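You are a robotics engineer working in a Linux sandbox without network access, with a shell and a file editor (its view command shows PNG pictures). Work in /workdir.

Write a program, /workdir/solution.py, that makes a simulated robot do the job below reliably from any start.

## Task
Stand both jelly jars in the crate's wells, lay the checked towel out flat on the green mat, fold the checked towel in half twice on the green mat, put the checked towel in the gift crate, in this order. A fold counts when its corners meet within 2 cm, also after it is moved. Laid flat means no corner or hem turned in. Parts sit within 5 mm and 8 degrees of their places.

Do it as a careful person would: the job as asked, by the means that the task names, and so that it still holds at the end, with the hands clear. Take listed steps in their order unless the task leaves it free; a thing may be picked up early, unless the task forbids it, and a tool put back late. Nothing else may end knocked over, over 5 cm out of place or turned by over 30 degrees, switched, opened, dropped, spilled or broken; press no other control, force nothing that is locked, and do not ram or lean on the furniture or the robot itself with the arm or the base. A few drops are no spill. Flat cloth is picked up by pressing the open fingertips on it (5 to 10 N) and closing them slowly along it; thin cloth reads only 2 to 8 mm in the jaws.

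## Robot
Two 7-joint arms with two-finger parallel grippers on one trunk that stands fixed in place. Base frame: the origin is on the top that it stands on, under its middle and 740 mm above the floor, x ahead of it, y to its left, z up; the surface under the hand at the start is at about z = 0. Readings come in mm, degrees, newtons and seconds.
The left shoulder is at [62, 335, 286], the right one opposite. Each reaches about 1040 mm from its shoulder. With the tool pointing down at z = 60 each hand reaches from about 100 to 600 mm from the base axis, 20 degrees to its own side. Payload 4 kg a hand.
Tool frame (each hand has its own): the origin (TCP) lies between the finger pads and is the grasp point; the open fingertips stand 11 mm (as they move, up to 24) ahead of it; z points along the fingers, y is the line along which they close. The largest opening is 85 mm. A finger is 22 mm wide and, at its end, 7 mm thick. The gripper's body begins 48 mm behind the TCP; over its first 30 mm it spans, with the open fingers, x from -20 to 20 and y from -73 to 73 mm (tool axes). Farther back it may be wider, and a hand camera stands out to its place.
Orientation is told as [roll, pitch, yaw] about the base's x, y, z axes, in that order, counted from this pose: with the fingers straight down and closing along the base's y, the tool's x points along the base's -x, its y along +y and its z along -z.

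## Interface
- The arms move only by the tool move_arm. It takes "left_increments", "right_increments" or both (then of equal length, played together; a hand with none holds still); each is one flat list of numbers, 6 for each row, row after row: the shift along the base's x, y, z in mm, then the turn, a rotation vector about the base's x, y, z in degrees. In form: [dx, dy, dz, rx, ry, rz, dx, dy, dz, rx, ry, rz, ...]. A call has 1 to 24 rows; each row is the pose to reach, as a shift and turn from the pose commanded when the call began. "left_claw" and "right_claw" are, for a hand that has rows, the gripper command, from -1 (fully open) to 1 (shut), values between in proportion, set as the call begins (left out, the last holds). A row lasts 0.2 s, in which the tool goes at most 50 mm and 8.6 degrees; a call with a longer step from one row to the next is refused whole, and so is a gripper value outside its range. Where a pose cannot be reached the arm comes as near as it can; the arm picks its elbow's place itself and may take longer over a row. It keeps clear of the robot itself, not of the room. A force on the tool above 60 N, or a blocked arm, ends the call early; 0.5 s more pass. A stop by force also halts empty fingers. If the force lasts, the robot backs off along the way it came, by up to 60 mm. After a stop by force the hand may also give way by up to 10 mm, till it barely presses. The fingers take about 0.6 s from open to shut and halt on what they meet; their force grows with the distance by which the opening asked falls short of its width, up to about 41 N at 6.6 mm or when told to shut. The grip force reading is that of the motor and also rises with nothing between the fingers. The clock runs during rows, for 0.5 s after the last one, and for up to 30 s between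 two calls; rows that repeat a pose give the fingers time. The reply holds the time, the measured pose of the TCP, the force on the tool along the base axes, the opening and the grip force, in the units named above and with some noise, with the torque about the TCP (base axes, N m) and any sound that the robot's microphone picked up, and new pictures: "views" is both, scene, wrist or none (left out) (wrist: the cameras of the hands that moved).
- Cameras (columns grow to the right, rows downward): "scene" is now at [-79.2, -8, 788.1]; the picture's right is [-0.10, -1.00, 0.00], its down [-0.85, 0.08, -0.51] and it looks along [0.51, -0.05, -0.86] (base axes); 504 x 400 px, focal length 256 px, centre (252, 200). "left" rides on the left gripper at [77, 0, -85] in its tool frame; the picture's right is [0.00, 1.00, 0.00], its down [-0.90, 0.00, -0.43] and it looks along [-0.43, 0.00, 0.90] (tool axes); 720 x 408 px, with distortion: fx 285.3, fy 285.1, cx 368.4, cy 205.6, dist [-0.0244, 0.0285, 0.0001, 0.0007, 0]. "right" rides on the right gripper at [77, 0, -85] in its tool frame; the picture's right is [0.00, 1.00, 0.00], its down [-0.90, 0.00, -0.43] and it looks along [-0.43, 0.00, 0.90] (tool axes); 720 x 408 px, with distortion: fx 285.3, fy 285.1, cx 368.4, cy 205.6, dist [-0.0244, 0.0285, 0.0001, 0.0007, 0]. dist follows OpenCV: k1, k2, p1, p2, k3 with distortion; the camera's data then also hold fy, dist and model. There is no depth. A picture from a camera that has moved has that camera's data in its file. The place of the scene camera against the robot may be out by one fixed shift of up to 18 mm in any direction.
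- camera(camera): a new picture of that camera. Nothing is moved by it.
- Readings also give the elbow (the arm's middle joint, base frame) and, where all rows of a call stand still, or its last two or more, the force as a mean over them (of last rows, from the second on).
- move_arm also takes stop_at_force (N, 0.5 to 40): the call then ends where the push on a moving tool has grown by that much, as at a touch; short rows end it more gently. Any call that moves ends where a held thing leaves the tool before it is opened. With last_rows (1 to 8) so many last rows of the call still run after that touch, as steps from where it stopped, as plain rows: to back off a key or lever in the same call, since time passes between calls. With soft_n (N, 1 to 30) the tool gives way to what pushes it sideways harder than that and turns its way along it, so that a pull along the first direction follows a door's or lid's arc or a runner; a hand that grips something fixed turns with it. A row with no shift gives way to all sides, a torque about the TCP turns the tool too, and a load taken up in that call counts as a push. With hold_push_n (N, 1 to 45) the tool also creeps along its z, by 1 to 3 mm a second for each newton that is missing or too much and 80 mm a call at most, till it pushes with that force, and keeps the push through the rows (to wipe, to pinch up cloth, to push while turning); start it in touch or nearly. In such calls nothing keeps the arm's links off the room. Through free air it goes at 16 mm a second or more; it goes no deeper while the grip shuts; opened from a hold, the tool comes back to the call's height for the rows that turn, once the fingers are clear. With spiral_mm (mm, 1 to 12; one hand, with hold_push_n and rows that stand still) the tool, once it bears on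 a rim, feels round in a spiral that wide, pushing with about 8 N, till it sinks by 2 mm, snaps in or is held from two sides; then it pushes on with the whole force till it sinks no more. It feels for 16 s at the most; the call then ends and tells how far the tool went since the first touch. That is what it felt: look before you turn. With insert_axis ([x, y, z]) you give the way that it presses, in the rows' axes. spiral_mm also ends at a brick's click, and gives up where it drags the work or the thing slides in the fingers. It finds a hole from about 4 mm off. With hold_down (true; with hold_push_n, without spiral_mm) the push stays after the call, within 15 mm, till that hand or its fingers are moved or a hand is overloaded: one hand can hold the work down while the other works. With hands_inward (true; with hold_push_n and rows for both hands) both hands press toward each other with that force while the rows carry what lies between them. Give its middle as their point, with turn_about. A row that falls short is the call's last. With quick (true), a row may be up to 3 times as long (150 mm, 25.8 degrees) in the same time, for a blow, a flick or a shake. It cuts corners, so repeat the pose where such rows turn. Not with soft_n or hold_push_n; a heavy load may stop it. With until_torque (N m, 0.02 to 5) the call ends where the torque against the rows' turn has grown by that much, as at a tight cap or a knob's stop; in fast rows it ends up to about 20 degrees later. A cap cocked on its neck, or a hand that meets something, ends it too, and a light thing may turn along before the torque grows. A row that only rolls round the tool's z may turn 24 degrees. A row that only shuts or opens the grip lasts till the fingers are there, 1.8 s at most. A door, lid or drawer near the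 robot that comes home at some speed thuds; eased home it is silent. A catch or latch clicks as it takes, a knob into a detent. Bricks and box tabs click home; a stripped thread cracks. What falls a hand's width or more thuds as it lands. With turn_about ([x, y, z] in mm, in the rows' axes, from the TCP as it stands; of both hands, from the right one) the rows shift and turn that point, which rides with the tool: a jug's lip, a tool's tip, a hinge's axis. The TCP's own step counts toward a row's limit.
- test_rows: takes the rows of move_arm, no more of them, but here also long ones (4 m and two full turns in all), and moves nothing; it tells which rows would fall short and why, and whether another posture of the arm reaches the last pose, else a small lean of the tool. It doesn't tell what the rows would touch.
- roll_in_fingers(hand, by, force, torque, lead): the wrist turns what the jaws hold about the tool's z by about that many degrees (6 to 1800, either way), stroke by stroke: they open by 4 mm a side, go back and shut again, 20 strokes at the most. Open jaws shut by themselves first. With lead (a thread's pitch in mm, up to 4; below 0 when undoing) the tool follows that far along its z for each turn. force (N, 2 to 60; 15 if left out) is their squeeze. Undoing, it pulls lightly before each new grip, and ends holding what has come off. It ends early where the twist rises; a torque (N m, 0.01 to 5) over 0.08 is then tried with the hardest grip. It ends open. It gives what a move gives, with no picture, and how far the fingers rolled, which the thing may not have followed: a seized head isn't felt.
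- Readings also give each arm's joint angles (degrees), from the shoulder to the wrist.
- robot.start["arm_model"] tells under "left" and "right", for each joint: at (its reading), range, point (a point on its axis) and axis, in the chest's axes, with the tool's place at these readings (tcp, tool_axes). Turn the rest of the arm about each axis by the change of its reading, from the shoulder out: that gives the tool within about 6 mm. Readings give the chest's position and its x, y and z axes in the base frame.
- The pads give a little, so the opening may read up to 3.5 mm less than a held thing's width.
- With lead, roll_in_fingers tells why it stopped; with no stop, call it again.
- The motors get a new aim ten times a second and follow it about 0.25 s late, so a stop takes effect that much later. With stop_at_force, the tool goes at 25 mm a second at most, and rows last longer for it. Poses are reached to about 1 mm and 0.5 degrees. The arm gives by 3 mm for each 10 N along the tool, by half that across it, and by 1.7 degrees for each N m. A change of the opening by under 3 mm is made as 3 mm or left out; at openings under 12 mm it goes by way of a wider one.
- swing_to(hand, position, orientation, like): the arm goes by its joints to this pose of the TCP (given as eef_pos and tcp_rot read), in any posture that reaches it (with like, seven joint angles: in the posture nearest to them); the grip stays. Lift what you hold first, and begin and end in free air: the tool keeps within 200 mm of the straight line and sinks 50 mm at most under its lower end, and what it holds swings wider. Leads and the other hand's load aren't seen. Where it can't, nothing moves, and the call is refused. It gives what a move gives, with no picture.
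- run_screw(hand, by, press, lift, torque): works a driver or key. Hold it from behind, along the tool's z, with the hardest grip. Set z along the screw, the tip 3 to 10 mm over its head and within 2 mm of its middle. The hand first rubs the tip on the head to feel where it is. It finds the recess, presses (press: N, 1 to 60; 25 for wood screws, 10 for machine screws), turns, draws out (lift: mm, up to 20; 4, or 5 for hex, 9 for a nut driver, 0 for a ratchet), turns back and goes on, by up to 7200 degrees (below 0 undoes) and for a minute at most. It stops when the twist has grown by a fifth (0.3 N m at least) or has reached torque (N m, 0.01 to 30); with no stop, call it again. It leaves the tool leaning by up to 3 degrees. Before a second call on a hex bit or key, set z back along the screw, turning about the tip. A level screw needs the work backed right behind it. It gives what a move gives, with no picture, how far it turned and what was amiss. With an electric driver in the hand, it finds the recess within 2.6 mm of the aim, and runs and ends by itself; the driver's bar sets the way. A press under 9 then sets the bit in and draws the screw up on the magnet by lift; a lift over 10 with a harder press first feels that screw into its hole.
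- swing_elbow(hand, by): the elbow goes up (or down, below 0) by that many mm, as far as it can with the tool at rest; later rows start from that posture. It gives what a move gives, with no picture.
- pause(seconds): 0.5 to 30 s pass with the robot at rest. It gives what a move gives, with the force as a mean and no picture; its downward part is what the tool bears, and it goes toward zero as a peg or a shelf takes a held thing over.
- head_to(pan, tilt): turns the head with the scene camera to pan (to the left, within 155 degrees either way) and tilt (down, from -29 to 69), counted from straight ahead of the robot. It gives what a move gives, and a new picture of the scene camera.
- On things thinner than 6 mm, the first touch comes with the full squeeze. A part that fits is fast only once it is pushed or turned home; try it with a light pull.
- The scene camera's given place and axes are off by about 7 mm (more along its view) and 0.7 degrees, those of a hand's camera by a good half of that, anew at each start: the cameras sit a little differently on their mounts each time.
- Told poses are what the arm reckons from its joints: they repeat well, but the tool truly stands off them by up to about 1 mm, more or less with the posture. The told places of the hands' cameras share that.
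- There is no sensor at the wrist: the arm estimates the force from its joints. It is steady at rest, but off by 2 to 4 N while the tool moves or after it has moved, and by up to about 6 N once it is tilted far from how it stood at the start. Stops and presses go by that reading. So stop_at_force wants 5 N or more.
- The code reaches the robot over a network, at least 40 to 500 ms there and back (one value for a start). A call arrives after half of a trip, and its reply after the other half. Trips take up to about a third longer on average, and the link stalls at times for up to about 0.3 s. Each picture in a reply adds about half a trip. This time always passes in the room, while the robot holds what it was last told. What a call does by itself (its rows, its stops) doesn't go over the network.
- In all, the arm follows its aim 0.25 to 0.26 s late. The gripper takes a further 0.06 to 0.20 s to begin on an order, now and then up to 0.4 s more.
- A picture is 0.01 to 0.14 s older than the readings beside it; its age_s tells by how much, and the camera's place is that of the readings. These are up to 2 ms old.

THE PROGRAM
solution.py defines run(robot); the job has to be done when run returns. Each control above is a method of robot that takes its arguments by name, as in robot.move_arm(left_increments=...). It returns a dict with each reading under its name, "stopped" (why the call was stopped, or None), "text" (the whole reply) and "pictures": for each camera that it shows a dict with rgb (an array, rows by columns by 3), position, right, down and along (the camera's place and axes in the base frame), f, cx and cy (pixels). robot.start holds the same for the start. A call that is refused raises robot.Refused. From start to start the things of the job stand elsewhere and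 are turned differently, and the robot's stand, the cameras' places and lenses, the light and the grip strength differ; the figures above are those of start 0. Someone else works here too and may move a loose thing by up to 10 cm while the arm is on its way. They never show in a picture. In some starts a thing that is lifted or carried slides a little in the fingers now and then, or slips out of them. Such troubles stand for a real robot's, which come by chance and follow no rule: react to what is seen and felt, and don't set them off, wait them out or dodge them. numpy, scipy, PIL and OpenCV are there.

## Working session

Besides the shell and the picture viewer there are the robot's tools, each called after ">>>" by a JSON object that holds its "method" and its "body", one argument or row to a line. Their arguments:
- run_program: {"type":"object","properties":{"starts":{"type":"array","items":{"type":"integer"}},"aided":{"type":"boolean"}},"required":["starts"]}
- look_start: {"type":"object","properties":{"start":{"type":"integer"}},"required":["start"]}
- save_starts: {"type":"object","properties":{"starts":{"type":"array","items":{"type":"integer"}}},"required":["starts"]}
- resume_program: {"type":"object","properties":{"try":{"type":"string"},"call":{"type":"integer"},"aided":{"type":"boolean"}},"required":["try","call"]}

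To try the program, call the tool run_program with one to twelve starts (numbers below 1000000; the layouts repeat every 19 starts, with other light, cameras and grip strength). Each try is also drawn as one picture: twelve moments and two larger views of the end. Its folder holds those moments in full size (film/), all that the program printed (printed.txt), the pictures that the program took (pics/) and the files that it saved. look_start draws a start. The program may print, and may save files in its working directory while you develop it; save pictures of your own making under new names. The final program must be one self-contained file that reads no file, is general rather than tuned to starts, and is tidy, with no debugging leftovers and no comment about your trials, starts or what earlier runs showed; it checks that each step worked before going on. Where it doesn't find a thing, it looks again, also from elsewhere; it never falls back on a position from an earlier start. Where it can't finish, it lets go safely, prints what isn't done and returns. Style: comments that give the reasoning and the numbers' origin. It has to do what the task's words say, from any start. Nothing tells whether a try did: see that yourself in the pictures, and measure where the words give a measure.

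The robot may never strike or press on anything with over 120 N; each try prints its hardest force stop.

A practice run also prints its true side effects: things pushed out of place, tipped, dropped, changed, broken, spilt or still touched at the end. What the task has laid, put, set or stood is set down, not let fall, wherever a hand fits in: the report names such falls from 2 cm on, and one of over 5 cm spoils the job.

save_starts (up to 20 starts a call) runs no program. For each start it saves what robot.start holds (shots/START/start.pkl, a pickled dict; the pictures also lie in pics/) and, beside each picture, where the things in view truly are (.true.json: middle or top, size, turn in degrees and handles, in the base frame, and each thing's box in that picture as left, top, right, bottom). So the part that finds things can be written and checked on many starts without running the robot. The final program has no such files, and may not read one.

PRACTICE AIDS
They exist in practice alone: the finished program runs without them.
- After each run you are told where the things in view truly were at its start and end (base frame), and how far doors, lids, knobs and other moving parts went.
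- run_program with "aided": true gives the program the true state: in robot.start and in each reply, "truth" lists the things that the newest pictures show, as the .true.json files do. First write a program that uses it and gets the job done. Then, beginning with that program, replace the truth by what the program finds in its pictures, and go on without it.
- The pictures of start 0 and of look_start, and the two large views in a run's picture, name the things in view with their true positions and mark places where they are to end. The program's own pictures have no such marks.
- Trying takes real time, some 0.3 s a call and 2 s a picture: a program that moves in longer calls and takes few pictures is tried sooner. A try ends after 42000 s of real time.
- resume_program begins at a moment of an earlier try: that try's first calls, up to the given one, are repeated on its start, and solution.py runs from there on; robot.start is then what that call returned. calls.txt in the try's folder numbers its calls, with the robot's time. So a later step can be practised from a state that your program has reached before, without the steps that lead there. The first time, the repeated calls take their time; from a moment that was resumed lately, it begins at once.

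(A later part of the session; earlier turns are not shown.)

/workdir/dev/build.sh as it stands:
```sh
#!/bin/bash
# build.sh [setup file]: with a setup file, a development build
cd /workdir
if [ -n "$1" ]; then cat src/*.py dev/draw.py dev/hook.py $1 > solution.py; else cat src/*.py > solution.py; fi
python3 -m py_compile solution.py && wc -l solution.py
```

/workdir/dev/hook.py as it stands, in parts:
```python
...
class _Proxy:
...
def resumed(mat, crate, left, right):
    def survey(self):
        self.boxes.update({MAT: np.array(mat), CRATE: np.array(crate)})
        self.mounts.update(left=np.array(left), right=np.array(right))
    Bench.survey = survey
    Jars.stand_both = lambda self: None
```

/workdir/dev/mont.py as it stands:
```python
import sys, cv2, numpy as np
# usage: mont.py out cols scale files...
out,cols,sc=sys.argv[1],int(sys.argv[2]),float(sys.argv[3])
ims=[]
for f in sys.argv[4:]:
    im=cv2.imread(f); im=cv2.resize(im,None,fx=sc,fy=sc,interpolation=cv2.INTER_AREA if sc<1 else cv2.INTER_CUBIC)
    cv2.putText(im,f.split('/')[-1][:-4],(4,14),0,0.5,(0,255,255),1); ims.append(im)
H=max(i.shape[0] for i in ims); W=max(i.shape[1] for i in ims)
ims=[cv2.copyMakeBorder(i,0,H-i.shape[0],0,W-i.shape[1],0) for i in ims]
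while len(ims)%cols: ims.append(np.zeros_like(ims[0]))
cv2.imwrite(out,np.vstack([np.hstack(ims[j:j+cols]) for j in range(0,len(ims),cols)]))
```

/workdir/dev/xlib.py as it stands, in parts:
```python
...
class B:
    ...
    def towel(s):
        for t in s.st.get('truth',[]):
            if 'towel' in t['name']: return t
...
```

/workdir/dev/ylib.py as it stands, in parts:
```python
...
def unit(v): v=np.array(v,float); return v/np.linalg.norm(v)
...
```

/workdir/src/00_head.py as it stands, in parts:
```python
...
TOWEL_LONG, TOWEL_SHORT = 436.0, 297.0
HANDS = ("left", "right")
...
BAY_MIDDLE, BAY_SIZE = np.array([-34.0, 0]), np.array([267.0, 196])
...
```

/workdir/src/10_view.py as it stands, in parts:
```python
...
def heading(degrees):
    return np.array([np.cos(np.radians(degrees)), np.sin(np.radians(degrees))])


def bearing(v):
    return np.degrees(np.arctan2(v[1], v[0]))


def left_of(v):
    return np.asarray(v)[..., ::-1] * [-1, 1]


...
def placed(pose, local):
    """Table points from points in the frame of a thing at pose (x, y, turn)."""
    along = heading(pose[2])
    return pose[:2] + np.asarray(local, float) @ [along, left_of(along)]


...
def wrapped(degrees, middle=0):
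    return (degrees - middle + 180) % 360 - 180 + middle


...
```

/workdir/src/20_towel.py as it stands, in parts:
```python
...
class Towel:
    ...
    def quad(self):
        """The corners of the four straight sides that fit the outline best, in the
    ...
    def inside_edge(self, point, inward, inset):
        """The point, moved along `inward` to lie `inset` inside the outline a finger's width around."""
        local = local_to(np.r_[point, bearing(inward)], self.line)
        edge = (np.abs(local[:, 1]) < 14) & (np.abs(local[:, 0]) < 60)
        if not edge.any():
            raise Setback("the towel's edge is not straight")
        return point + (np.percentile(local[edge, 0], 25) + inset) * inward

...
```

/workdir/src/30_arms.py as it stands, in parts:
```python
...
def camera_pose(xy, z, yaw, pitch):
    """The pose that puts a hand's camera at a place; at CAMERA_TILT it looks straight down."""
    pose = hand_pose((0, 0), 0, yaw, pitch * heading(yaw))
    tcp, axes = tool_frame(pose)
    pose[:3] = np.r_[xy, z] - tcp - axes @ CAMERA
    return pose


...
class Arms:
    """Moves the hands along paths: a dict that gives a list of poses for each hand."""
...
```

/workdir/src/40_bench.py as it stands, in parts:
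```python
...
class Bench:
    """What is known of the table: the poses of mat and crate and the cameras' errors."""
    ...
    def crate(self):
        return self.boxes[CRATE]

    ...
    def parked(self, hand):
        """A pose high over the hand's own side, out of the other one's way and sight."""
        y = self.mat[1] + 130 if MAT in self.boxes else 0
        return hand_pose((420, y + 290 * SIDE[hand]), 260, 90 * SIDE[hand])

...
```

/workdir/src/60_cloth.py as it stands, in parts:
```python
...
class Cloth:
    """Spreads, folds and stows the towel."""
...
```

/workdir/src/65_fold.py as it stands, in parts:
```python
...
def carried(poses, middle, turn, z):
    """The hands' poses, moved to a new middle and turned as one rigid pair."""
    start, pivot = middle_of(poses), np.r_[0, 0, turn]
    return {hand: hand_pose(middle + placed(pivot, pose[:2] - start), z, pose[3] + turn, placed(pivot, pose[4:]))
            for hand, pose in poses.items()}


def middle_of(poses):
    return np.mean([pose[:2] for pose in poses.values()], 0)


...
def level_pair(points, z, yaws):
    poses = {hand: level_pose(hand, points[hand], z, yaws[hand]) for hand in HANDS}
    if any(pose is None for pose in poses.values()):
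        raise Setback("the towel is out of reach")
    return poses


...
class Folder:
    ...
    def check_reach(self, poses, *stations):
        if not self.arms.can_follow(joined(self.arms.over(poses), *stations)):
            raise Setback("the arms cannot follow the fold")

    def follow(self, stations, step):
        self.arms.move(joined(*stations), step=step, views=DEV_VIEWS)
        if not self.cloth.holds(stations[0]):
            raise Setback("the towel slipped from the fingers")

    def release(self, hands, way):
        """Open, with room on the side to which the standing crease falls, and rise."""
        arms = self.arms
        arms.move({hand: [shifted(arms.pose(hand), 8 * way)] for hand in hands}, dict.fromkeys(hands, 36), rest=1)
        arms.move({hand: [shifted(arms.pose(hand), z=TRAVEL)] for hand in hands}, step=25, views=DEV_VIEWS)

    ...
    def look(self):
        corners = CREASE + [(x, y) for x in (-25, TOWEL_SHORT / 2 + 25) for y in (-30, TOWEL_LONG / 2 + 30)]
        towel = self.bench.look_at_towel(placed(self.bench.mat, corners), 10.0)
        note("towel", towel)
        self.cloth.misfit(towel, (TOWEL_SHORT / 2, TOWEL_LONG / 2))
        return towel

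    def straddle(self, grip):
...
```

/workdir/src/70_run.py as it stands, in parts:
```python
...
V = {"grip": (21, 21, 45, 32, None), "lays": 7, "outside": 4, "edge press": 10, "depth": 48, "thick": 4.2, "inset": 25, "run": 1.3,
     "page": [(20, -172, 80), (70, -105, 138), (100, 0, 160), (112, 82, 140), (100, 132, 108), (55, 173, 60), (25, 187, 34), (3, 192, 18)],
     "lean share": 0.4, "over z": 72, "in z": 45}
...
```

```bash
cd /workdir; cat src/40_bench.py src/50_jars.py
```

```text
# ---------------------------------------------------------------- looking around

class Bench:
    """What is known of the table: the poses of mat and crate and the cameras' errors."""

    def __init__(self, arms):
        self.arms = arms
        self.mounts = {hand: np.zeros(6) for hand in HANDS}
        self.boxes = {}

    @property
    def mat(self):
        return self.boxes[MAT]

    @property
    def crate(self):
        return self.boxes[CRATE]

    def view(self, camera):
        return View(self.arms.reading["pictures"][camera], camera, self.mounts.get(camera, np.zeros(6)))

    def look(self, poses):
        self.arms.move(self.arms.over(poses), dict.fromkeys(poses, OPEN), rest=1, views="wrist")
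        return {hand: self.view(hand) for hand in poses}

    def parked(self, hand):
        """A pose high over the hand's own side, out of the other one's way and sight."""
        y = self.mat[1] + 130 if MAT in self.boxes else 0
        return hand_pose((420, y + 290 * SIDE[hand]), 260, 90 * SIDE[hand])

    def search(self, hand):
        """Views of a hand's half of the table from ever new places."""
        other, = set(HANDS) - {hand}
        for x, y in ((330, 280), (540, 280), (540, 40), (330, 40), (330, 480), (520, 480)):
            eye = camera_pose((x, y * SIDE[hand]), 430, 90 * SIDE[hand], 10)
            yield self.look({hand: eye, other: self.parked(other)})[hand]

    def find(self, kind, views, hand):
        """Take a box's pose from the first view in which its outline fits, looking on if need be."""
        for view in itertools.chain(views, self.search(hand)):
            if kind in self.boxes and self.refit(kind, self.boxes[kind], view):
                return
            if self.refit(kind, find_box(view, kind), view):
                return
        raise Setback("the mat or the crate is nowhere to be seen")

    def refit(self, kind, guess, view):
        # Outline points are 8 mm apart, so this asks for 10 cm of edge in each direction.
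        fresh = {kind: guess}
        if guess is None or fit_boxes([view], fresh)[kind] < 12:
            return False
        self.boxes.update(fresh)
        return True

    def survey(self):
        """Find mat and crate, then see each from the opposite side to correct the cameras."""
        views = self.look({hand: camera_pose((390, 270 * SIDE[hand]), 470, 0, 22) for hand in HANDS})
        self.find(MAT, [views["right"], views["left"]], "right")
        self.find(CRATE, [views["left"], views["right"]], "left")
        again = self.look({"left": camera_pose(self.crate[:2] + (150, 10), 380, 180, 8),
                           "right": camera_pose(self.mat[:2] + (170, -60), 380, -180, 8)})
        fitting = fit_boxes([*views.values(), *again.values()], self.boxes, self.mounts)
        note("survey", list(fitting.values()), self.mat, self.crate, self.mounts)

    def clear_of_crate(self, pose):
        """Whether fingertips, gripper body and camera stay off the crate and its jars."""
        tcp, axes = tool_frame(pose)
        hull = [(0, y, FINGER) for y in (-30, 30)] + [(0, y, -48) for y in (-73, 73)]
        hull += [(CAMERA[0] + 15, y, CAMERA[2] + 15) for y in (-45, 0, 45)]
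        points = tcp + np.array(hull) @ axes.T
        local = local_to(self.crate, points[:, :2])
        on_crate = (np.abs(local) < CRATE.size / 2 + 18).all(1) & (points[:, 2] < CRATE.height + 12)
        on_jar = (dist(local[:, None], WELLS).min(1) < JAR_RADIUS + 25) & (points[:, 2] < JAR_HEIGHT + 20)
        return not (on_crate | on_jar).any()

    def framing(self, hand, points):
        """The lowest camera pose that shows the points between the picture's top and the fingers."""
        options = []
        for turn, pitch in itertools.product((0, 90, 180), (26, 20, 12, 4, -4)):
            yaw = turn * SIDE[hand]
            local = local_to(np.array([0, 0, yaw]), points)
            low, high = local.min(0), local.max(0)
            top, bottom = np.tan(np.radians(np.array([-34, 6.5]) + CAMERA_TILT - pitch))
            height = max((high - low)[0] / (bottom - top), (high - low)[1] / 2.1, 340)
            place = placed(np.array([0, 0, yaw]), (low[0] - top * height, (low + high)[1] / 2))
            pose = camera_pose(place, height, yaw, pitch)
            cost = height + 0.4 * abs(yaw - self.arms.pose(hand)[3]) + 1.5 * (26 - pitch)
            cramped = wrist_offset(hand, pose)[0] < 80 or not in_reach(hand, pose)
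            options.append((cost + 1000 * cramped, len(options), pose))
        for _, _, pose in sorted(options):
            if self.arms.can_follow(self.arms.over({hand: pose, "left": self.parked("left")})):
                return pose
        raise Setback("no camera can be brought over the towel")

    def towel_in(self, view, centre, z):
        return Towel(view, centre, z, [(self.crate, CRATE.size + 24)])

    def look_at_towel(self, expected, z=3.0):
        """The towel, whole, where the points `expected` say or wherever else it lies."""
        elsewhere = self.search("right")
        for _ in range(8):
            if expected is None:
                view, centre = next(elsewhere, None), self.mat[:2] + (150, 0)
                if view is None:
                    break
            else:
                view = self.look({"right": self.framing("right", expected),
                                  "left": self.parked("left")})["right"]
                centre = np.mean(expected, 0)
            towel = self.towel_in(view, centre, z)
            if towel.area < 0.05 * TOWEL_LONG * TOWEL_SHORT:
                expected = None
            elif towel.cut.any() or expected is None:
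                beyond = towel.line - left_of(towel.tangent) * np.where(towel.cut, 70, 25)[:, None]
                expected = beyond
            else:
                return towel
        raise Setback("the towel is nowhere to be seen whole")


# ---------------------------------------------------------------- the jars

class Jars:
    """Stands the jars in the wells with the left hand."""

    def __init__(self, bench):
        self.bench, self.arms = bench, bench.arms

    def lids_in(self, view, z=JAR_HEIGHT):
        return find_lids(view, *WORK_AREA, z)

    def take_stock(self):
        """The numbers of the wells that have no jar in them, and the loose jars' places."""
        bench = self.bench
        eye = camera_pose(placed(bench.crate, (150, 60)), 420, 180, 12)
        views = bench.look({"left": eye, "right": bench.parked("right")})
        bench.find(CRATE, [views["left"]], "left")
        wells = placed(bench.crate, WELLS)
        seated = self.lids_in(views["left"], JAR_HEIGHT + CRATE_FLOOR)
        # A jar has 3 mm of play in its well; one that stands on the rim seems far further off.
        empty = [i for i, well in enumerate(wells) if all(dist(well, lid) > 7 for lid in seated)]
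        filled = np.delete(wells, empty, 0)
        loose = []
        for view in itertools.chain([views["left"]], bench.search("left") if empty else []):
            loose += [lid for lid in self.lids_in(view)
                      if all(dist(lid, known) > 30 for known in [*filled, *loose])]
            if len(loose) >= len(empty):
                break
        return empty, loose

    def stand_both(self):
        for _ in range(7):
            empty, loose = self.take_stock()
            if not empty:
                return
            if not loose:
                break
            wells = placed(self.bench.crate, WELLS)
            jar = min(loose, key=lambda place: dist(place, wells[empty[0]]))
            others = [p for p in loose if p is not jar] + list(np.delete(wells, empty, 0))
            try:
                self.pick(jar, others)
                self.seat(empty[0], others)
            except Setback as setback:
                print("Trying a jar again:", setback)
                self.arms.move({"left": []}, {"left": OPEN}, rest=3)
        raise Setback("a jar is not in its well")

    def grasp_pose(self, jar, others):
        """The hand faces the shoulder unless that brings a finger close to another jar."""
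        facing = 180 + bearing(jar - (62, 335))
        options = []
        for yaw in (facing + np.array([0, -30, 30, -60, 60, -90, 90])).clip(40, 250):
            pose = level_pose("left", jar, JAR_GRASP, yaw)
            fingers = jar + np.outer([-55, 55], left_of(heading(yaw)))
            room = min([dist(fingers, other).min() for other in others] + [JAR_RADIUS + 35])
            if pose is not None:
                # It is the pads, not the leaning fingers' tips, that go round the jar's axis.
                pose[:2] += jar - tool_frame(pose)[0][:2]
                options.append((np.hypot(*pose[4:]) / 4 - room, len(options), pose))
        if not options:
            raise Setback("a jar is out of reach")
        return min(options)[2]

    def pick(self, jar, others):
        arms = self.arms
        height = 160
        for _ in range(8):
            pose = self.grasp_pose(jar, others)
            way = [shifted(pose, z=height)]
            arms.move(arms.over({"left": way[0]}) if height > 100 else {"left": way},
                      {"left": OPEN}, rest=1, views="wrist")
            lids = [lid for lid in self.lids_in(self.bench.view("left")) if dist(lid, jar) < 125
                    and all(dist(lid, other) > 25 for other in others)]
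            if not lids:
                if height > 160:
                    break
                height = 260
                continue
            lid = min(lids, key=lambda place: dist(place, jar))
            moved, jar = dist(lid, jar), lid
            if height < 100 and moved < 8:
                pose = self.grasp_pose(jar, others)
                if not arms.move({"left": [shifted(pose, z=height - 4), pose]}, stop_at_force=12):
                    raise Setback("the fingers met something on the way down")
                arms.move({"left": []}, {"left": 0}, rest=3)
                return self.check_grip()
            # The open tips stand 12 mm short of the shut ones, so 16 mm over the lid.
            height = JAR_HEIGHT + 4 if moved < 25 else 160
        raise Setback("the jar is not where it was seen")

    def check_grip(self):
        if abs(self.arms.width("left") - 2 * JAR_RADIUS) > 6:
            raise Setback("the jar is not between the fingers")

    def seat(self, number, others):
        arms, bench = self.arms, self.bench
        start = arms.pose("left")
        well = placed(bench.crate, WELLS[number])
        way = np.linspace(start[:2], well, 40)
        crowded = any(dist(way, other).min() < 100 for other in others)
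        clearance = (JAR_HEIGHT + CRATE_FLOOR if crowded else CRATE.height) + 14

        def above(well, z):
            # The lean is kept, in the hand's own frame, so that the jar stays upright.
            turn = 180 + bench.crate[2] - start[3]
            pivot = np.array([0, 0, turn])
            grip = placed(pivot, start[:2] - tool_frame(start)[0][:2])
            return hand_pose(well + grip, start[2] + z, start[3] + turn, placed(pivot, start[4:]))

        arms.move({"left": [shifted(start, z=start[2] + clearance)]}, step=30)
        self.check_grip()
        arms.move({"left": [above(well, clearance)]})
        for attempt in range(3):
            arms.move({"left": [above(well, CRATE.height + 12)]}, rest=1, views="wrist")
            self.check_grip()
            view, tcp = bench.view("left"), arms.frame("left")[0]
            fresh = {CRATE: bench.crate.copy()}
            if fit_boxes([view], fresh)[CRATE] < 7:
                fresh[CRATE] = find_box(self.head_view(), CRATE)
                if fresh[CRATE] is not None and dist(fresh[CRATE][:2], bench.crate[:2]) > 20:
                    bench.boxes.update(fresh)
                    well = placed(bench.crate, WELLS[number])
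                    arms.move({"left": [above(well, clearance)]})
                    continue
            else:
                bench.boxes.update(fresh)
            held = find_lids(view, tcp[:2] - 60, tcp[:2] + 60, JAR_HEIGHT + CRATE.height + 12)
            slip = held[0] - tcp[:2] if held else np.zeros(2)
            slip = heading(180 + bench.crate[2]) * (slip @ heading(180 + bench.crate[2]))
            note("seat", number, "crate", bench.crate, "held", held and held[0] - tcp[:2])
            well = placed(bench.crate, WELLS[number])
            aim = well - (slip if np.linalg.norm(slip) > 1.5 else 0)
            arms.move({"left": [above(aim, CRATE.height + 9), above(aim, CRATE_FLOOR - 8)]},
                      step=8, stop_at_force=8)
            if arms.pose("left")[2] - start[2] > CRATE.height - 8:
                arms.move({"left": []}, hold_push_n=8, spiral_mm=8, rest=3, insert_axis=[0, 0, -1])
            if arms.pose("left")[2] - start[2] < CRATE.height - 10:
                arms.move({"left": []}, {"left": 76}, rest=2)
                arms.move({"left": [shifted(arms.pose("left"), z=TRAVEL)]})
                return
        # Rather than drop the jar, stand it back where it came from.
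        arms.move({"left": [above(well, clearance), shifted(start, z=start[2] + clearance)]})
        arms.move({"left": [shifted(start, z=start[2] - 4)]}, step=8, stop_at_force=8)
        raise Setback("the jar does not go into its well")

    def head_view(self):
        self.arms.reading = self.arms.robot.camera(camera="scene")
        return self.bench.view("scene")
```

```bash
cd /workdir; cat src/60_cloth.py dev/hook.py dev/draw.py dev/cl.py
```

```text
# ---------------------------------------------------------------- handling the towel

class Grip:
    """A pinch: the fingers come down `opening` apart round `centre`, in line with
    `inward`. The outer finger does the travelling, so that the rest of the towel
    stays as it lies, and the pinch ends where the inner finger came down."""

    def __init__(self, centre, inward, opening, slide=None):
        self.centre, self.inward, self.opening = centre, unit(inward), opening
        self.slide = opening / 2 if slide is None else slide
        self.point = centre + self.inward * self.slide

    def yaws(self, hand, turn=0):
        """The yaws that close along this grip and leave the wrist room to turn."""
        yaws = wrapped(bearing(self.inward) + np.array([-90, 90]), 130 * SIDE[hand])
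        return [yaw for yaw in yaws
                if all(-12 <= angle * SIDE[hand] <= 260 for angle in (yaw, yaw + turn))]


def corner_grip(corner, along, across, kind):
    a, c, angle, opening, slide = kind
    along, across = unit(along), unit(across)
    x, y = heading(angle)
    return Grip(corner + a * along + c * across, x * along + y * across, opening, slide)


def tip_grip(tip, other):
    if tip.quality < 0.3:
        return Grip(tip.point + 30 * tip.inward, tip.inward, 40)
    along, across = sorted(tip.hems, key=lambda hem: -hem @ (other.point - tip.point))
    return corner_grip(tip.point + max(tip.gap - 5, 0) * tip.inward, along, across, V["grip"])


def touching(pose, by=0.0):
    """The pose with the fingers' lower edge `by` mm over the mat."""
    return shifted(pose, z=MAT.height + by + 11 * np.sin(np.radians(np.hypot(*pose[4:]))))


def near_hem(mat):
    """Where the near hem is to lie along the mat: far enough out for the right hand
    to work beside its own arm's foot, near enough for the far hem to be on the mat."""
    return max(-125.0, 122 - mat[0])


class Lay:
    """The plan for lifting the towel by two tips and laying it out on the mat."""

    def __init__(self, bench, towel, tips):
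        self.mat = bench.mat
        left, right = tips["left"], tips["right"]
        self.grips = {"left": tip_grip(left, right), "right": tip_grip(right, left)}
        chord = self.grips["right"].point - self.grips["left"].point
        self.span = np.linalg.norm(chord)
        self.turn = wrapped(self.mat[2] - 90 - bearing(chord))
        length = dist(left.point, right.point)
        corners = min(p.quality * (p.hem_towards(q) is not None) for p, q in ((left, right), (right, left)))
        self.widest = TOWEL_LONG + 40
        self.drop = 400.0
        for side, drop in ((TOWEL_LONG, TOWEL_SHORT), (TOWEL_SHORT, TOWEL_LONG)):
            if corners > 0.3 and abs(length - side) < 35:
                self.widest, self.drop = self.span + side - length + 20, drop
        if length > TOWEL_SHORT + 35:
            self.drop = TOWEL_SHORT
        # Laid with the body trailing on the side where it lay, the held corners end
        # the same way up as they were pinched, and unfold when the fingers open.
        middle = (left.point + right.point) / 2
        behind = (towel.plan.xy[towel.mask].mean(0) - middle) @ left_of(chord) < 0
        self.way = 1 if behind and max(left.quality, right.quality) > 0.3 else -1
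        self.inset = np.mean([abs((self.grips[h].point - tips[h].point) @ left_of(unit(chord)))
                              for h in HANDS])

    def options(self):
        """Pairs of pinch poses, the least awkward first."""
        options = []
        for yaws in itertools.product(*(self.grips[hand].yaws(hand, self.turn) for hand in HANDS)):
            poses = {hand: level_pose(hand, self.grips[hand].centre, 0, yaw)
                     for hand, yaw in zip(HANDS, yaws)}
            self.yaws = {hand: yaw + self.turn for hand, yaw in zip(HANDS, yaws)}
            ends = self.ends(max(self.span, self.widest - 80))
            every = [*poses.values(), *ends.values()]
            if all(pose is not None for pose in every):
                cost = sum(np.hypot(*pose[4:]) + 0.1 * abs(abs(pose[3]) - 120) for pose in every)
                options.append((cost + 0.5 * abs(self.turn), self, poses))
        return options

    def held(self, x, z, span):
        """The hands' poses with the towel held across the mat, x from its middle."""
        middle = min(FOLD_MIDDLE + 30 * (span < 300), 215 - span / 2)
        return {hand: hand_pose(placed(self.mat, (x, middle + SIDE[hand] * span / 2)), z, self.yaws[hand])
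                for hand in HANDS}

    def stations(self):
        """Where along the mat the hands set out and where they end."""
        if self.way < 0:
            return 260.0, near_hem(self.mat) + self.inset
        return max(-150.0, 135 - self.mat[0]), near_hem(self.mat) + self.drop - self.inset

    def lifting(self, poses):
        """Up, then over to the start, turning as one rigid pair."""
        goal = self.held(self.stations()[0], self.drop + 15, self.span)
        start, end = (np.mean([pair[hand][:2] for hand in HANDS], 0) for pair in (poses, goal))
        paths = {}
        for hand, pose in poses.items():
            paths[hand] = [shifted(pose, z=60)]
            for part in (0.25, 0.5, 0.75, 1):
                pivot = np.r_[start + part * (end - start), part * self.turn]
                paths[hand].append(hand_pose(
                    placed(pivot, pose[:2] - start), 60 + np.sin(part * np.pi / 2) * (goal[hand][2] - 60),
                    pose[3] + part * self.turn, pose[4:] * (1 - part)))
        return paths

    def ends(self, span):
        return {hand: level_pose(hand, pose[:2], 0, pose[3])
                for hand, pose in self.held(self.stations()[1], 0, span).items()}

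    def laying(self, span):
        """A shallow first leg sweeps the bottom hem back as it lands, then 45 degrees
        down lay the cloth without slack."""
        start, end = self.stations()
        paths = {}
        for hand, last in self.ends(span).items():
            if last is None:
                raise Setback("the end of the lay is out of reach")
            legs = ((start, self.drop + 15), (start + 0.28 * (end - start), self.drop - 65),
                    (end - self.way * 25, 32))
            paths[hand] = [self.held(x, z, span)[hand] for x, z in legs]
            paths[hand][-1][4:] = last[4:]
            paths[hand] += [shifted(touching(last, 20), self.way * 6 * heading(self.mat[2])),
                            touching(last, 5)]
        return paths


class Cloth:
    """Spreads, folds and stows the towel."""

    def __init__(self, bench):
        self.bench, self.arms = bench, bench.arms

    def holds(self, hands):
        return all(self.arms.width(hand) > 0.6 for hand in hands)

    def pinch(self, grips, poses):
        """Press the open fingertips on the cloth, close them, and lift a little."""
        arms = self.arms
        arms.move(arms.over({hand: shifted(pose, z=70) for hand, pose in poses.items()}),
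                  {hand: grip.opening for hand, grip in grips.items()}, views=DEV_VIEWS)
        missing = list(grips)
        for deeper in (0, 10):
            arms.move({hand: [shifted(touching(poses[hand], 5), deeper * grips[hand].inward)]
                       for hand in missing}, {hand: grips[hand].opening for hand in missing}, step=35)
            arms.move({hand: [arms.pose(hand)] * 4 + [shifted(arms.pose(hand), grips[hand].slide * grips[hand].inward)]
                       for hand in missing}, step=10, hold_push_n=PRESS, views=DEV_VIEWS)
            arms.move(dict.fromkeys(missing, []), dict.fromkeys(missing, 0), rest=3, hold_push_n=PRESS, views=DEV_VIEWS)
            arms.move({hand: [shifted(arms.pose(hand), z=28)] for hand in missing}, step=15)
            missing = [hand for hand in grips if not self.holds([hand])]
            if not missing:
                return
        raise Setback("the fingers shut on nothing")

    def smooth_out(self, grips, turn):
        """Undo a pinch the way it was made: press down and open along the cloth."""
        arms = self.arms
        arms.move(dict.fromkeys(grips, []), rest=3, hold_push_n=PRESS - 2, views=DEV_VIEWS)
        arms.move({hand: [shifted(arms.pose(hand), placed(np.array([0, 0, turn]), -grip.slide * grip.inward))]
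                   for hand, grip in grips.items()},
                  {hand: grip.opening + 6 for hand, grip in grips.items()}, step=10, rest=2,
                  hold_push_n=PRESS - 2, views=DEV_VIEWS)
        arms.move({hand: [shifted(arms.pose(hand), z=60)] for hand in grips}, step=30, views=DEV_VIEWS)

    def choose_lay(self, towel):
        for score, a, b in ranked_pairs(towel)[:10]:
            options = [option for pair in ((a, b), (b, a))
                       for option in Lay(self.bench, towel, dict(zip(HANDS, pair))).options()]
            for cost, lay, poses in sorted(options, key=lambda option: option[0])[:3]:
                if not all(map(self.bench.clear_of_crate, poses.values())):
                    continue
                lay.yaws = {hand: pose[3] + lay.turn for hand, pose in poses.items()}
                pinched = {hand: shifted(pose, lay.grips[hand].point - pose[:2]) for hand, pose in poses.items()}
                legs = (self.arms.over(poses), lay.lifting(pinched), lay.laying(max(lay.span, lay.widest - 80)))
                ok = self.arms.can_follow({hand: sum((leg[hand] for leg in legs), []) for hand in HANDS})
                note("option", round(score), a.point, a.quality, b.point, b.quality, "turn", round(lay.turn), "way", lay.way,
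                     "drop", lay.drop, poses, ok)
                if ok:
                    return lay, poses
        return None, None

    def lay_out(self, towel):
        """Lift the towel by the best two tips, pull it taut and lay it out. Returns
        points round the place where it should now lie."""
        arms = self.arms
        lay, poses = self.choose_lay(towel)
        if lay is None:
            return self.drag_to_mat(towel)
        self.pinch(lay.grips, poses)
        now = {hand: arms.pose(hand) for hand in HANDS}
        lay.span = dist(now["left"][:2], now["right"][:2])
        arms.move(lay.lifting(now))
        span = lay.span
        if self.holds(HANDS):
            apart = unit(arms.pose("left")[:2] - arms.pose("right")[:2]) * max(lay.widest - span, 4) / 2
            arms.move({hand: [shifted(arms.pose(hand), SIDE[hand] * apart)] for hand in HANDS},
                      step=5, stop_at_force=TAUT, views=DEV_SCENE)
            span = dist(arms.pose("left")[:2], arms.pose("right")[:2]) - 5
        note("span", lay.span, span, lay.widest)
        if span > TOWEL_SHORT + 20:
            lay.drop = min(lay.drop, TOWEL_SHORT)
        arms.move(lay.laying(span), step=35)
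        self.smooth_out(lay.grips, lay.turn)
        near = near_hem(lay.mat)
        return placed(lay.mat, [(x, y) for x in (near - 35, near + lay.drop + 20) for y in (-250, 260)])

    def drag_to_mat(self, towel):
        """Where two hands cannot get at the towel, one draws it over the mat."""
        arms, bench = self.arms, self.bench
        goal = placed(bench.mat, (-60, 0))
        for tip in sorted(towel.tips(), key=lambda tip: dist(tip.point, goal) - 300 * tip.quality):
            grip = Grip(tip.point + 30 * tip.inward, tip.inward, 40)
            for hand in HANDS[::-1]:
                for yaw in grip.yaws(hand):
                    pose = level_pose(hand, grip.centre, 0, yaw)
                    if pose is None or not bench.clear_of_crate(pose):
                        continue
                    way = [shifted(pose, z=200), hand_pose(placed(bench.mat, (220, 0)), 380, yaw),
                           hand_pose(goal, 25, yaw)]
                    other, = set(HANDS) - {hand}
                    arms.move(arms.over({other: bench.parked(other)}))
                    if arms.can_follow({hand: arms.over({hand: pose})[hand] + way}):
                        self.pinch({hand: grip}, {hand: pose})
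                        arms.move({hand: way})
                        arms.move({hand: []}, {hand: 50}, rest=2)
                        return placed(bench.mat, [(x, y) for x in (-110, 340) for y in (-150, 150)])
        raise Setback("no part of the towel is in reach")

    def misfit(self, towel, size):
        """How far the outline is from a rectangle of this size that lies along the
        mat's sides: the worst error of a side, and the most that a corner lacks."""
        corners = towel.quad()
        sides = dist(corners, np.roll(corners, -1, 0))
        lacking = [dist(towel.line, corner).min() for corner in corners]
        note("quad", corners.round().tolist(), "sides", sides, "lacking", np.array(lacking),
             "area", round(towel.area / size[0] / size[1], 3))
        return np.abs(sides - np.tile(size, 2)).max(), max(lacking)

    def lies_flat(self, towel):
        sides, corner = self.misfit(towel, (TOWEL_SHORT, TOWEL_LONG))
        on_mat = (np.abs(local_to(self.bench.mat, towel.quad())) < MAT.size / 2 - 3).all()
        return sides < 12 and corner < 10 and on_mat and towel.area > 0.955 * TOWEL_LONG * TOWEL_SHORT

    def spread(self, expected):
        for _ in range(V["lays"]):
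            towel = self.bench.look_at_towel(expected)
            note("towel", towel)
            if self.lies_flat(towel):
                return towel
            try:
                expected = self.lay_out(towel)
            except Setback as setback:
                print("Trying the towel again:", setback)
                self.let_go()
                expected = towel.line
        raise Setback("the towel does not lie flat")

    def let_go(self):
        """Lower whatever cloth is held, open, and rise."""
        arms = self.arms
        holding = [hand for hand in HANDS if 0.6 < arms.width(hand) < 30]
        if holding:
            arms.move({hand: [shifted(arms.pose(hand), z=min(arms.pose(hand)[2], 55))] for hand in holding})
            arms.move(dict.fromkeys(holding, []), dict.fromkeys(holding, 45), rest=2)
        arms.move({hand: [shifted(arms.pose(hand), z=max(arms.pose(hand)[2], TRAVEL))] for hand in HANDS})




# ================================================================ development only
import builtins, json, time, traceback
np.set_printoptions(precision=1, suppress=True, linewidth=250)
_LOG = open("log.txt", "w")
_S = {"n": 0, "truth": {}, "sum": [], "t": 0, "k": 0}
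def _log(*a): builtins.print(*a, file=_LOG, flush=True)
def print(*a):
    _log("PRINT", *a); _S["sum"].append(" ".join(map(str, a))[:110])
def _truth_line():
    t = _S["truth"].get("checked towel")
    if not t: return ""
    c = np.array(t["own_corners"], float); d = dist(c[:, None], c)
    return f"open {t['lies_open']} top {t['top_z']} own {c.astype(int).tolist()} d03 {d[0,3]:.0f} d12 {d[1,2]:.0f} d01 {d[0,1]:.0f} d23 {d[2,3]:.0f} dmax {d.max():.0f}"
def note(*a):
    if a[0] == "towel":
        t = a[1]; tr = _S["truth"].get("checked towel", {}); _S["k"] += 1
        im = draw(t, tr.get("own_corners", []))
        cv2.putText(im, f"{_S['n']} a{t.area/436/297:.2f} {tr.get('lies_open','')}", (100, 130), 0, .6, (0, 255, 255), 2)
        cv2.imwrite(f"t{_S['k']:02d}_{_S['n']:03d}.png", im)
        _log("TOWEL", _S["n"], f"area {t.area/436/297:.2f}", _truth_line())
        c = np.array(tr.get("own_corners", np.zeros((4, 3))), float); d = dist(c[:, None], c)
        _S["sum"].append(f"{t.area/436/297:.2f}" + (f"[{d[0,3]:.0f},{d[1,2]:.0f},{d[0,1]:.0f},{d[2,3]:.0f}]" if d[0, 3] + d[1, 2] < 150 and tr and _S["k"] > 1 else ""))
    else: _log("NOTE", *a)
class _Proxy:
    def __init__(s, robot):
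        s.r, s.start, s.Refused = robot, robot.start, robot.Refused; s.arms = Arms(s); s.keep(robot.start)
    def keep(s, st):
        for t in st.get("truth") or []: _S["truth"][t["name"]] = t
    def __getattr__(s, name):
        def call(**k):
            import sys
            f = sys._getframe(1); names = []
            while f and len(names) < 4:
                names.append(f.f_code.co_name); f = f.f_back
            tag = ".".join([n for n in names if n not in ("move", "can_follow", "call", "run", "_run", "follow")][:2][::-1])
            st = getattr(s.r, name)(**k); _S["n"] += 1
            if name == "test_rows":
                _log(_S["n"], "test", st["text"][:260]); return st
            s.keep(st)
            if "time" in st: s.arms.reading = st; _S["t"] = st["time"]
            opts = {a: (round(float(b), 2) if isinstance(b, float) else b) for a, b in k.items() if "increments" not in a and a != "views"}
            _log(_S["n"], tag, "t", _S["t"], opts or "", "STOP " + st["stopped"][:60] if st.get("stopped") else "",
                 *[f"{h[0]}:{s.arms.pose(h)} F{st[h+'_contact_force']} w{st[h+'_grip_width']} q{np.array(st[h+'_joint angles'])[[0,1,2,4,6]].astype(int)}" for h in HANDS if h + "_increments" in k])
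            for c, p in (st.get("pictures") or {}).items():
                cv2.imwrite(f"p{_S['n']:03d}_{tag.split('.')[-1]}_{c}.png", np.asarray(p["rgb"])[..., ::-1])
                json.dump({"cam": {a: np.array(b).tolist() for a, b in p.items() if a != "rgb"}, "truth": st.get("truth")},
                          open(f"p{_S['n']:03d}_{tag.split('.')[-1]}_{c}.json", "w"))
            if st.get("pictures") and st.get("truth") and any(w in tag for w in ("turn_over", "smooth_out", "stow", "fold", "carry", "probe", "hang", "shake", "straddle", "release", "page", "scoop")): _log("      ", _truth_line())
            return st
        return call
STARTS={(569,264):0,(537,324):1,(558,366):2,(414,348):3,(558,291):4,(276,435):5,(602,305):6,(473,343):7,(602,107):8,(477,364):9,(503,331):10,(503,233):11,(502,411):12,(398,402):13,(352,363):14,(379,381):15,(236,285):16,(469,362):16,(262,369):17,(502,362):18}
def which(robot):
    for t in robot.start.get('truth') or []:
        if 'jar' in t['name'] and tuple(int(v) for v in t['centre'][:2]) in STARTS: return STARTS[tuple(int(v) for v in t['centre'][:2])]
_run = run
def run(robot):
    t0 = time.time()
    try:
        setup(which(robot))
        _run(_Proxy(robot))
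    except Exception:
        _log(traceback.format_exc()); _S["sum"].append(traceback.format_exc()[-400:])
    builtins.print(" | ".join(_S["sum"]), f"| sim {_S['t']:.0f}s wall {time.time()-t0:.0f}s")
def resumed(mat, crate, left, right):
    def survey(self):
        self.boxes.update({MAT: np.array(mat), CRATE: np.array(crate)})
        self.mounts.update(left=np.array(left), right=np.array(right))
    Bench.survey = survey
    Jars.stand_both = lambda self: None

def draw(t,truth=(),marks=()):
    im=t.plan.rgb[...,::-1].astype(np.uint8).transpose(1,0,2)[::-1,::-1].copy(); H,W=im.shape[:2]
    def px(xy):
        i=np.round((np.array(xy[:2])-t.plan.low)/t.plan.step).astype(int); return (int(W-1-i[1]),int(H-1-i[0]))
    if t.area:
        for q,w,n in zip(t.line,t.hem,left_of(t.tangent)):
            cv2.line(im,px(q),px(q-n*(1+10*abs(w))),(0,0,0) if abs(w)<.55 else (0,255,0) if w>0 else (255,0,255),1)
        for p in t.tips():
            cv2.circle(im,px(p.point),3,(0,0,255),-1)
            for h in p.hems: cv2.line(im,px(p.point),px(p.point+40*h),(255,0,0),2)
            if p.quality: cv2.putText(im,f'{p.quality:.1f}',px(p.point+25*p.inward),0,.5,(0,0,0),2)
        for (s,a,b),c in zip(ranked_pairs(t),((255,255,0),(160,120,0))):
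            cv2.line(im,px(a.point),px(b.point),c,1); cv2.putText(im,f'{s:.0f}',px((a.point+b.point)/2),0,.45,c,2)
    for i,q in enumerate(truth): cv2.circle(im,px(q),6,(255,255,255),1); cv2.putText(im,str(i),px(np.array(q[:2])+[6,-6]),0,.45,(255,0,0),1)
    for q in marks: cv2.drawMarker(im,px(q),(0,0,0),cv2.MARKER_CROSS,9,2)
    return im
import sys,re
# compact log: cl.py run [from]
L=open(f'/workdir/runs/{sys.argv[1]}/log.txt').read().split('\n'); out=[]
for l in L:
    m=re.match(r'(\d+) (\S+) t ',l)
    if m:
        hs=re.findall(r'([lr]):\[([^\]]*)\] F\[([^\]]*)\] w(\S+)',l)
        st=re.search(r'STOP.{40}',l)
        out.append(f"{m[1]} {m[2].split('.')[-1]} "+' '.join(h+str([round(float(v)) for v in p.split()[:3]]).replace(' ','')+'w'+w for h,p,f,w in hs)+(st[0] if st else ''))
    elif l.startswith('   ') and 'own' in l: out[-1]+=' '+re.search(r'own (.*?\]\])',l)[1].replace(' ','')+' d'+re.search(r'd03 (\d+)',l)[1]+','+re.search(r'd12 (\d+)',l)[1]+','+re.search(r'dmax (\d+)',l)[1]
    elif 'every row is' not in l: out.append(re.sub(' +',' ',l)[:200])
print('\n'.join(out[int(sys.argv[2]) if len(sys.argv)>2 else 0:]))
```

```bash
cd /workdir; R=runs/031_start5; python3 dev/mont.py view/a.png 2 0.9 $R/p021_look_right.png $R/p026_straddle_right.png $R/p031_straddle_left.png $R/p031_straddle_right.png $R/p032_stow_left.png $R/p032_stow_right.png $R/p034_stow_left.png $R/p037_look_left.png; python3 dev/cl.py 031_start5
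```

```text
2 look l[420,200,260]w85.2 r[462,-214,299]w85.2
TOWEL 2 area 0.97 open 0.98 top 15.0 own [[174, -423, 5], [456, -417, 3], [461, 10, 13], [183, 3, 3]] d03 426 d12 427 d01 282 d23 278 dmax 520
NOTE quad [[165.0, -423.0], [460.0, -418.0], [467.0, 14.0], [175.0, 14.0]] sides [294.5 432.4 291.7 436.5] lacking [6.4 4.2 5.3 8.3] area 0.975
3 tidy 
5 fold_lengthwise l[356,68,185]w51.2 r[366,-326,200]w51.2
6 fold_lengthwise l[318,-12,59]w51.2 r[308,-395,59]w51.2
7 fold_lengthwise l[317,-13,8]w51.2 r[309,-394,11]w51.2
8 fold_lengthwise l[318,-13,1]w51.5 r[309,-393,3]w51.2
9 fold_lengthwise l[319,-14,5]w2.5 r[308,-392,6]w4.8
10 fold_lengthwise l[318,-12,25]w2.5 r[309,-393,26]w2.5 [[186,-420,8],[433,-419,3],[440,13,13],[201,5,3]] d425,432,502
11 fold_lengthwise l[489,-68,144]w2.5 r[490,-451,145]w2.5 [[485,-479,24],[490,-473,20],[515,-44,23],[489,-54,21]] d425,430,436
12 fold_lengthwise l[329,-68,14]w2.5 r[329,-451,15]w2.5 [[449,-479,3],[456,-474,3],[452,-45,21],[449,-50,14]] d429,429,434
13 release l[320,-68,15]w36.5
14 release l[320,-68,140]w36.5 [[449,-479,3],[456,-474,3],[451,-45,21],[448,-50,14]] d429,429,434
15 fold_across l[421,201,260]w36.5
16 fold_across r[440,-178,140]w2.5 [[511,-138,36],[497,-131,33],[451,-45,21],[448,-50,14]] d110,98,112
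17 fold_across r[333,-68,20]w2.5 [[457,-43,15],[442,-42,11],[450,-40,12],[452,-45,9]] d8,8,16
18 release r[324,-68,18]w36.5
19 release r[324,-68,140]w36.5 [[456,-44,15],[442,-42,11],[450,-41,12],[451,-45,9]] d8,8,15
21 look l[420,200,261]w85.2 r[384,-275,220]w85.2
TOWEL 21 area 0.25 open 0.26 top 22.0 own [[456, -44, 15], [442, -42, 11], [450, -41, 12], [451, -45, 9]] d03 8 d12 8 d01 15 d23 5 dmax 15
NOTE quad [[316.0, -258.0], [462.0, -260.0], [460.0, -40.0], [306.0, -41.0]] sides [146.2 219.9 153.9 216.6] lacking [2.3 3.9 3.8 2.2] area 0.998
23 straddle l[329,-65,139]w52.5 r[336,-232,140]w52.5
24 straddle l[329,-65,69]w52.5 r[335,-232,70]w52.5
25 straddle l[328,-66,9]w52.5 r[337,-232,8]w52.5
26 straddle l[329,-66,2]w52.8 r[337,-231,2]w52.8 [[457,-44,15],[442,-42,11],[450,-41,12],[452,-45,9]] d8,8,16
27 straddle l[334,-66,3]w39.2 r[341,-231,3]w41.2
28 straddle l[339,-66,5]w28.5 r[347,-231,5]w27.2
29 straddle l[348,-65,6]w15.2 r[355,-230,6]w15.2
30 straddle l[352,-65,7]w6.0 r[360,-229,7]w10.0 [[452,-42,15],[440,-40,12],[450,-40,12],[452,-45,10]] d6,10,13
31 straddle l[345,-62,20]w3.5 r[354,-231,22]w6.5 [[448,-50,15],[437,-47,12],[449,-48,15],[451,-52,12]] d5,12,15
32 stow l[334,99,67]w3.5 r[170,62,66]w6.0 [[363,16,12],[363,30,11],[359,12,9],[354,7,8]] d13,19,25
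33 stow l[355,157,44]w3.5 r[189,157,46]w6.0 [[367,98,43],[372,93,26],[363,94,42],[357,92,42]] d12,18,22
34 stow l[355,220,23]w3.5 r[189,220,23]w6.0 [[365,119,18],[369,128,15],[358,109,16],[351,107,15]] d19,22,28
35 release l[356,226,23]w35.5 r[189,227,22]w36.0
36 release l[356,228,140]w35.5 r[189,227,140]w36.0 [[364,120,18],[367,127,15],[357,108,17],[350,107,15]] d19,22,26
37 look l[319,204,215]w85.2 r[420,-380,260]w85.2 [[364,120,18],[367,127,15],[357,108,17],[350,107,15]] d19,22,26
```

View /workdir/view/a.png

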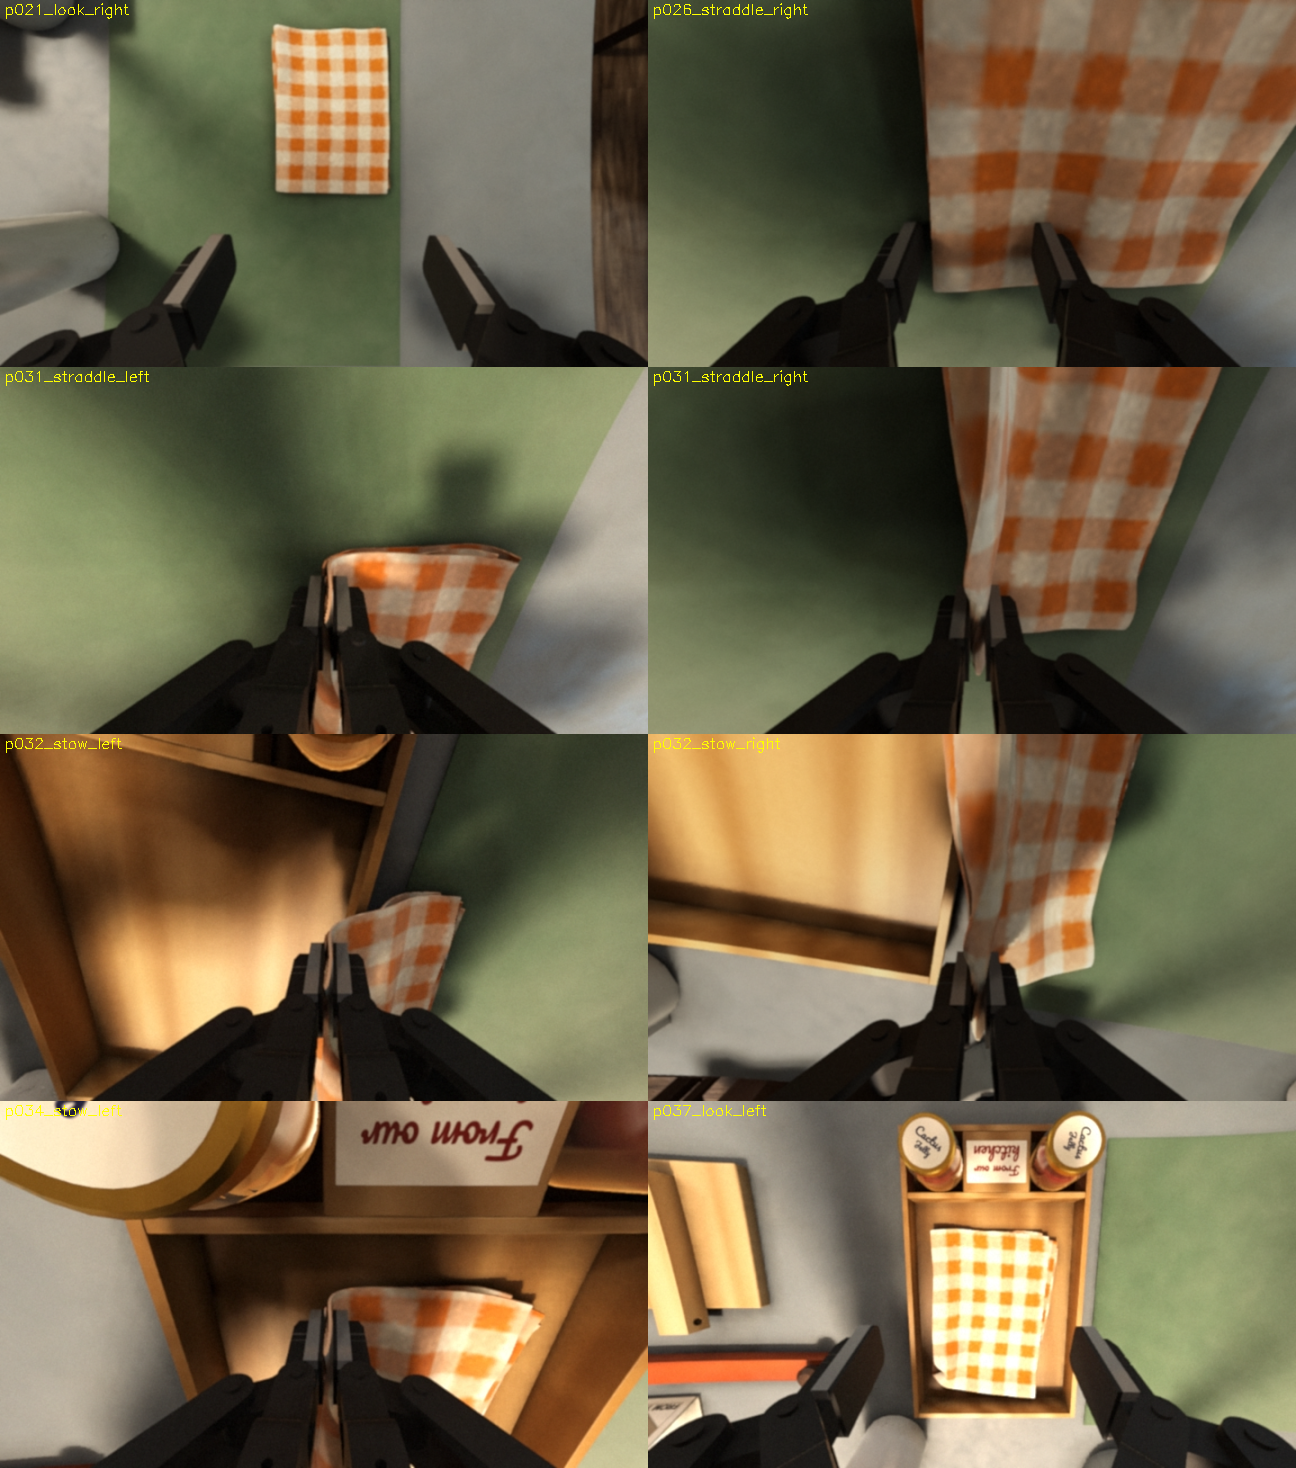

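```bash
cd /workdir; cat > dev/z1.py <<'EOF'
class HemGrip(CreaseGrip):
    def __init__(self, towel):
        _, right, left, _ = towel.quad()
        along = unit(right - left)
        self.inward = -left_of(along)
        self.opening = V["depth"] + V["outside"]
        points = {"left": towel.inside_edge(left + V["end"] * along, self.inward, V["depth"]),
                  "right": towel.inside_edge(right - V["end"] * along, self.inward, V["depth"])}
        self.held = level_pair(points, 0, {"left": bearing(along) + 360, "right": bearing(along)})

def stow(self, towel):
    arms, bench = self.arms, self.bench
    grip = HemGrip(towel)
    poses, tail = grip.held, TOWEL_SHORT / 2 - V["depth"]
    turn = wrapped(bench.crate[2] + 90 - bearing(grip.inward))
    def at(y, z): return carried(poses, placed(bench.crate, BAY_MIDDLE + (0, y)), turn, z)
    start = middle_of(poses)
    up = [carried(poses, start + 0.12 * tail * grip.inward, 0, 0.6 * tail + 10), carried(poses, start + 0.6 * tail * grip.inward, 0, tail + 25),
          carried(poses, start + tail * grip.inward, 0, tail + 65)]
    a, b = middle_of(up[-1]), middle_of(at(120, 0))
    over = [carried(poses, a + (b - a) * (p, p), min(1, 1.4 * p) * turn, tail + 65) for p in (0.2, 0.4, 0.6, 0.8, 1)]
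    end = V["depth"] - TOWEL_SHORT / 4 - 8
    inside = [at(120, tail + 25), at(65, tail), at(15, 55), at(end + 15, 28), at(end, 22)]
    self.check_reach(grip.poses(0), *up, *over, *inside)
    self.straddle(grip)
    self.follow(up, 20)
    self.follow(over, 25)
    self.follow(inside[:2], 18)
    self.follow(inside[2:], 18)
    self.release(HANDS, -left_of(heading(bench.crate[2])))
    bench.look({"left": camera_pose(bench.crate[:2] + (60, 20), 340, 180, 15), "right": bench.parked("right")})
Folder.stow = stow

def _run(robot):
    arms = Arms(robot); bench = Bench(arms); cloth = Cloth(bench); bench.survey()
    folder = Folder(cloth); folder.stow(folder.look())
def setup(k):
    global DEV_VIEWS, DEV_SCENE
    DEV_VIEWS, DEV_SCENE = "wrist", "both"
    resumed([285, -219.8, .1], [306, 185, .1], [2.3, 2.8, 5.6, .3, .2, .4], [-.3, -.5, 4.7, -.1, -.5, .5])
    V.update(depth=42, end=22)
EOF
dev/build.sh dev/z1.py
```

```text
1531 solution.py
```

>>> {"method": "resume_program", "body": {
  "try": "031_start5",
  "call": 124,
  "aided": true
}}

```text
start 5: the program ran to its end; ended at 314 s after 3 calls; force stops 0; side effects: none; picture: runs/032_start5/film.png
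truly, at the start (base frame, mm): cactus jelly jar middle [276.0, 435.0, 41.0], turned -103.0 degrees; cactus jelly jar middle [405.0, 373.0, 41.0], turned 177.0 degrees; checked towel middle [578.0, -328.0, 23.0], its own corners [[662.0, -442.0, 20.0], [566.0, -426.0, 1.0], [465.0, -234.0, 9.0], [634.0, -407.0, 37.0]], 21% lying open; green mat top [285.0, -220.0, 2.0], turned 90.0 degrees; gift crate top [269.0, 185.0, 5.0], turned 90.0 degrees; gift crate middle [303.0, 185.0, 20.0], turned 90.0 degrees
truly, at the end (base frame, mm): cactus jelly jar middle [445.0, 251.0, 46.0], turned -126.0 degrees; cactus jelly jar middle [446.0, 116.0, 46.0], turned 170.0 degrees; checked towel middle [389.0, -146.0, 6.0], its own corners [[456.0, -44.0, 15.0], [442.0, -42.0, 11.0], [450.0, -41.0, 12.0], [451.0, -45.0, 9.0]], 26% lying open; green mat top [285.0, -220.0, 2.0], turned 90.0 degrees; gift crate top [272.0, 185.0, 5.0], turned 90.0 degrees; gift crate middle [306.0, 185.0, 20.0], turned 90.0 degrees
0.25 | r(cloth); folder.stow(folder.look())
                            ~~~~~~~~~~~^^^^^^^^^^^^^^^
  File "solution.py", line 1514, in stow
    self.check_reach(grip.poses(0), *up, *over, *inside)
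    ~~~~~~~~~~~~~~~~^^^^^^^^^^^^^^^^^^^^^^^^^^^^^^^^^^^^
  File "solution.py", line 1275, in check_reach
    raise Setback("the arms cannot follow the fold")
<run_path>.Setback: the arms cannot follow the fold
 | sim 314s wall 13s
```

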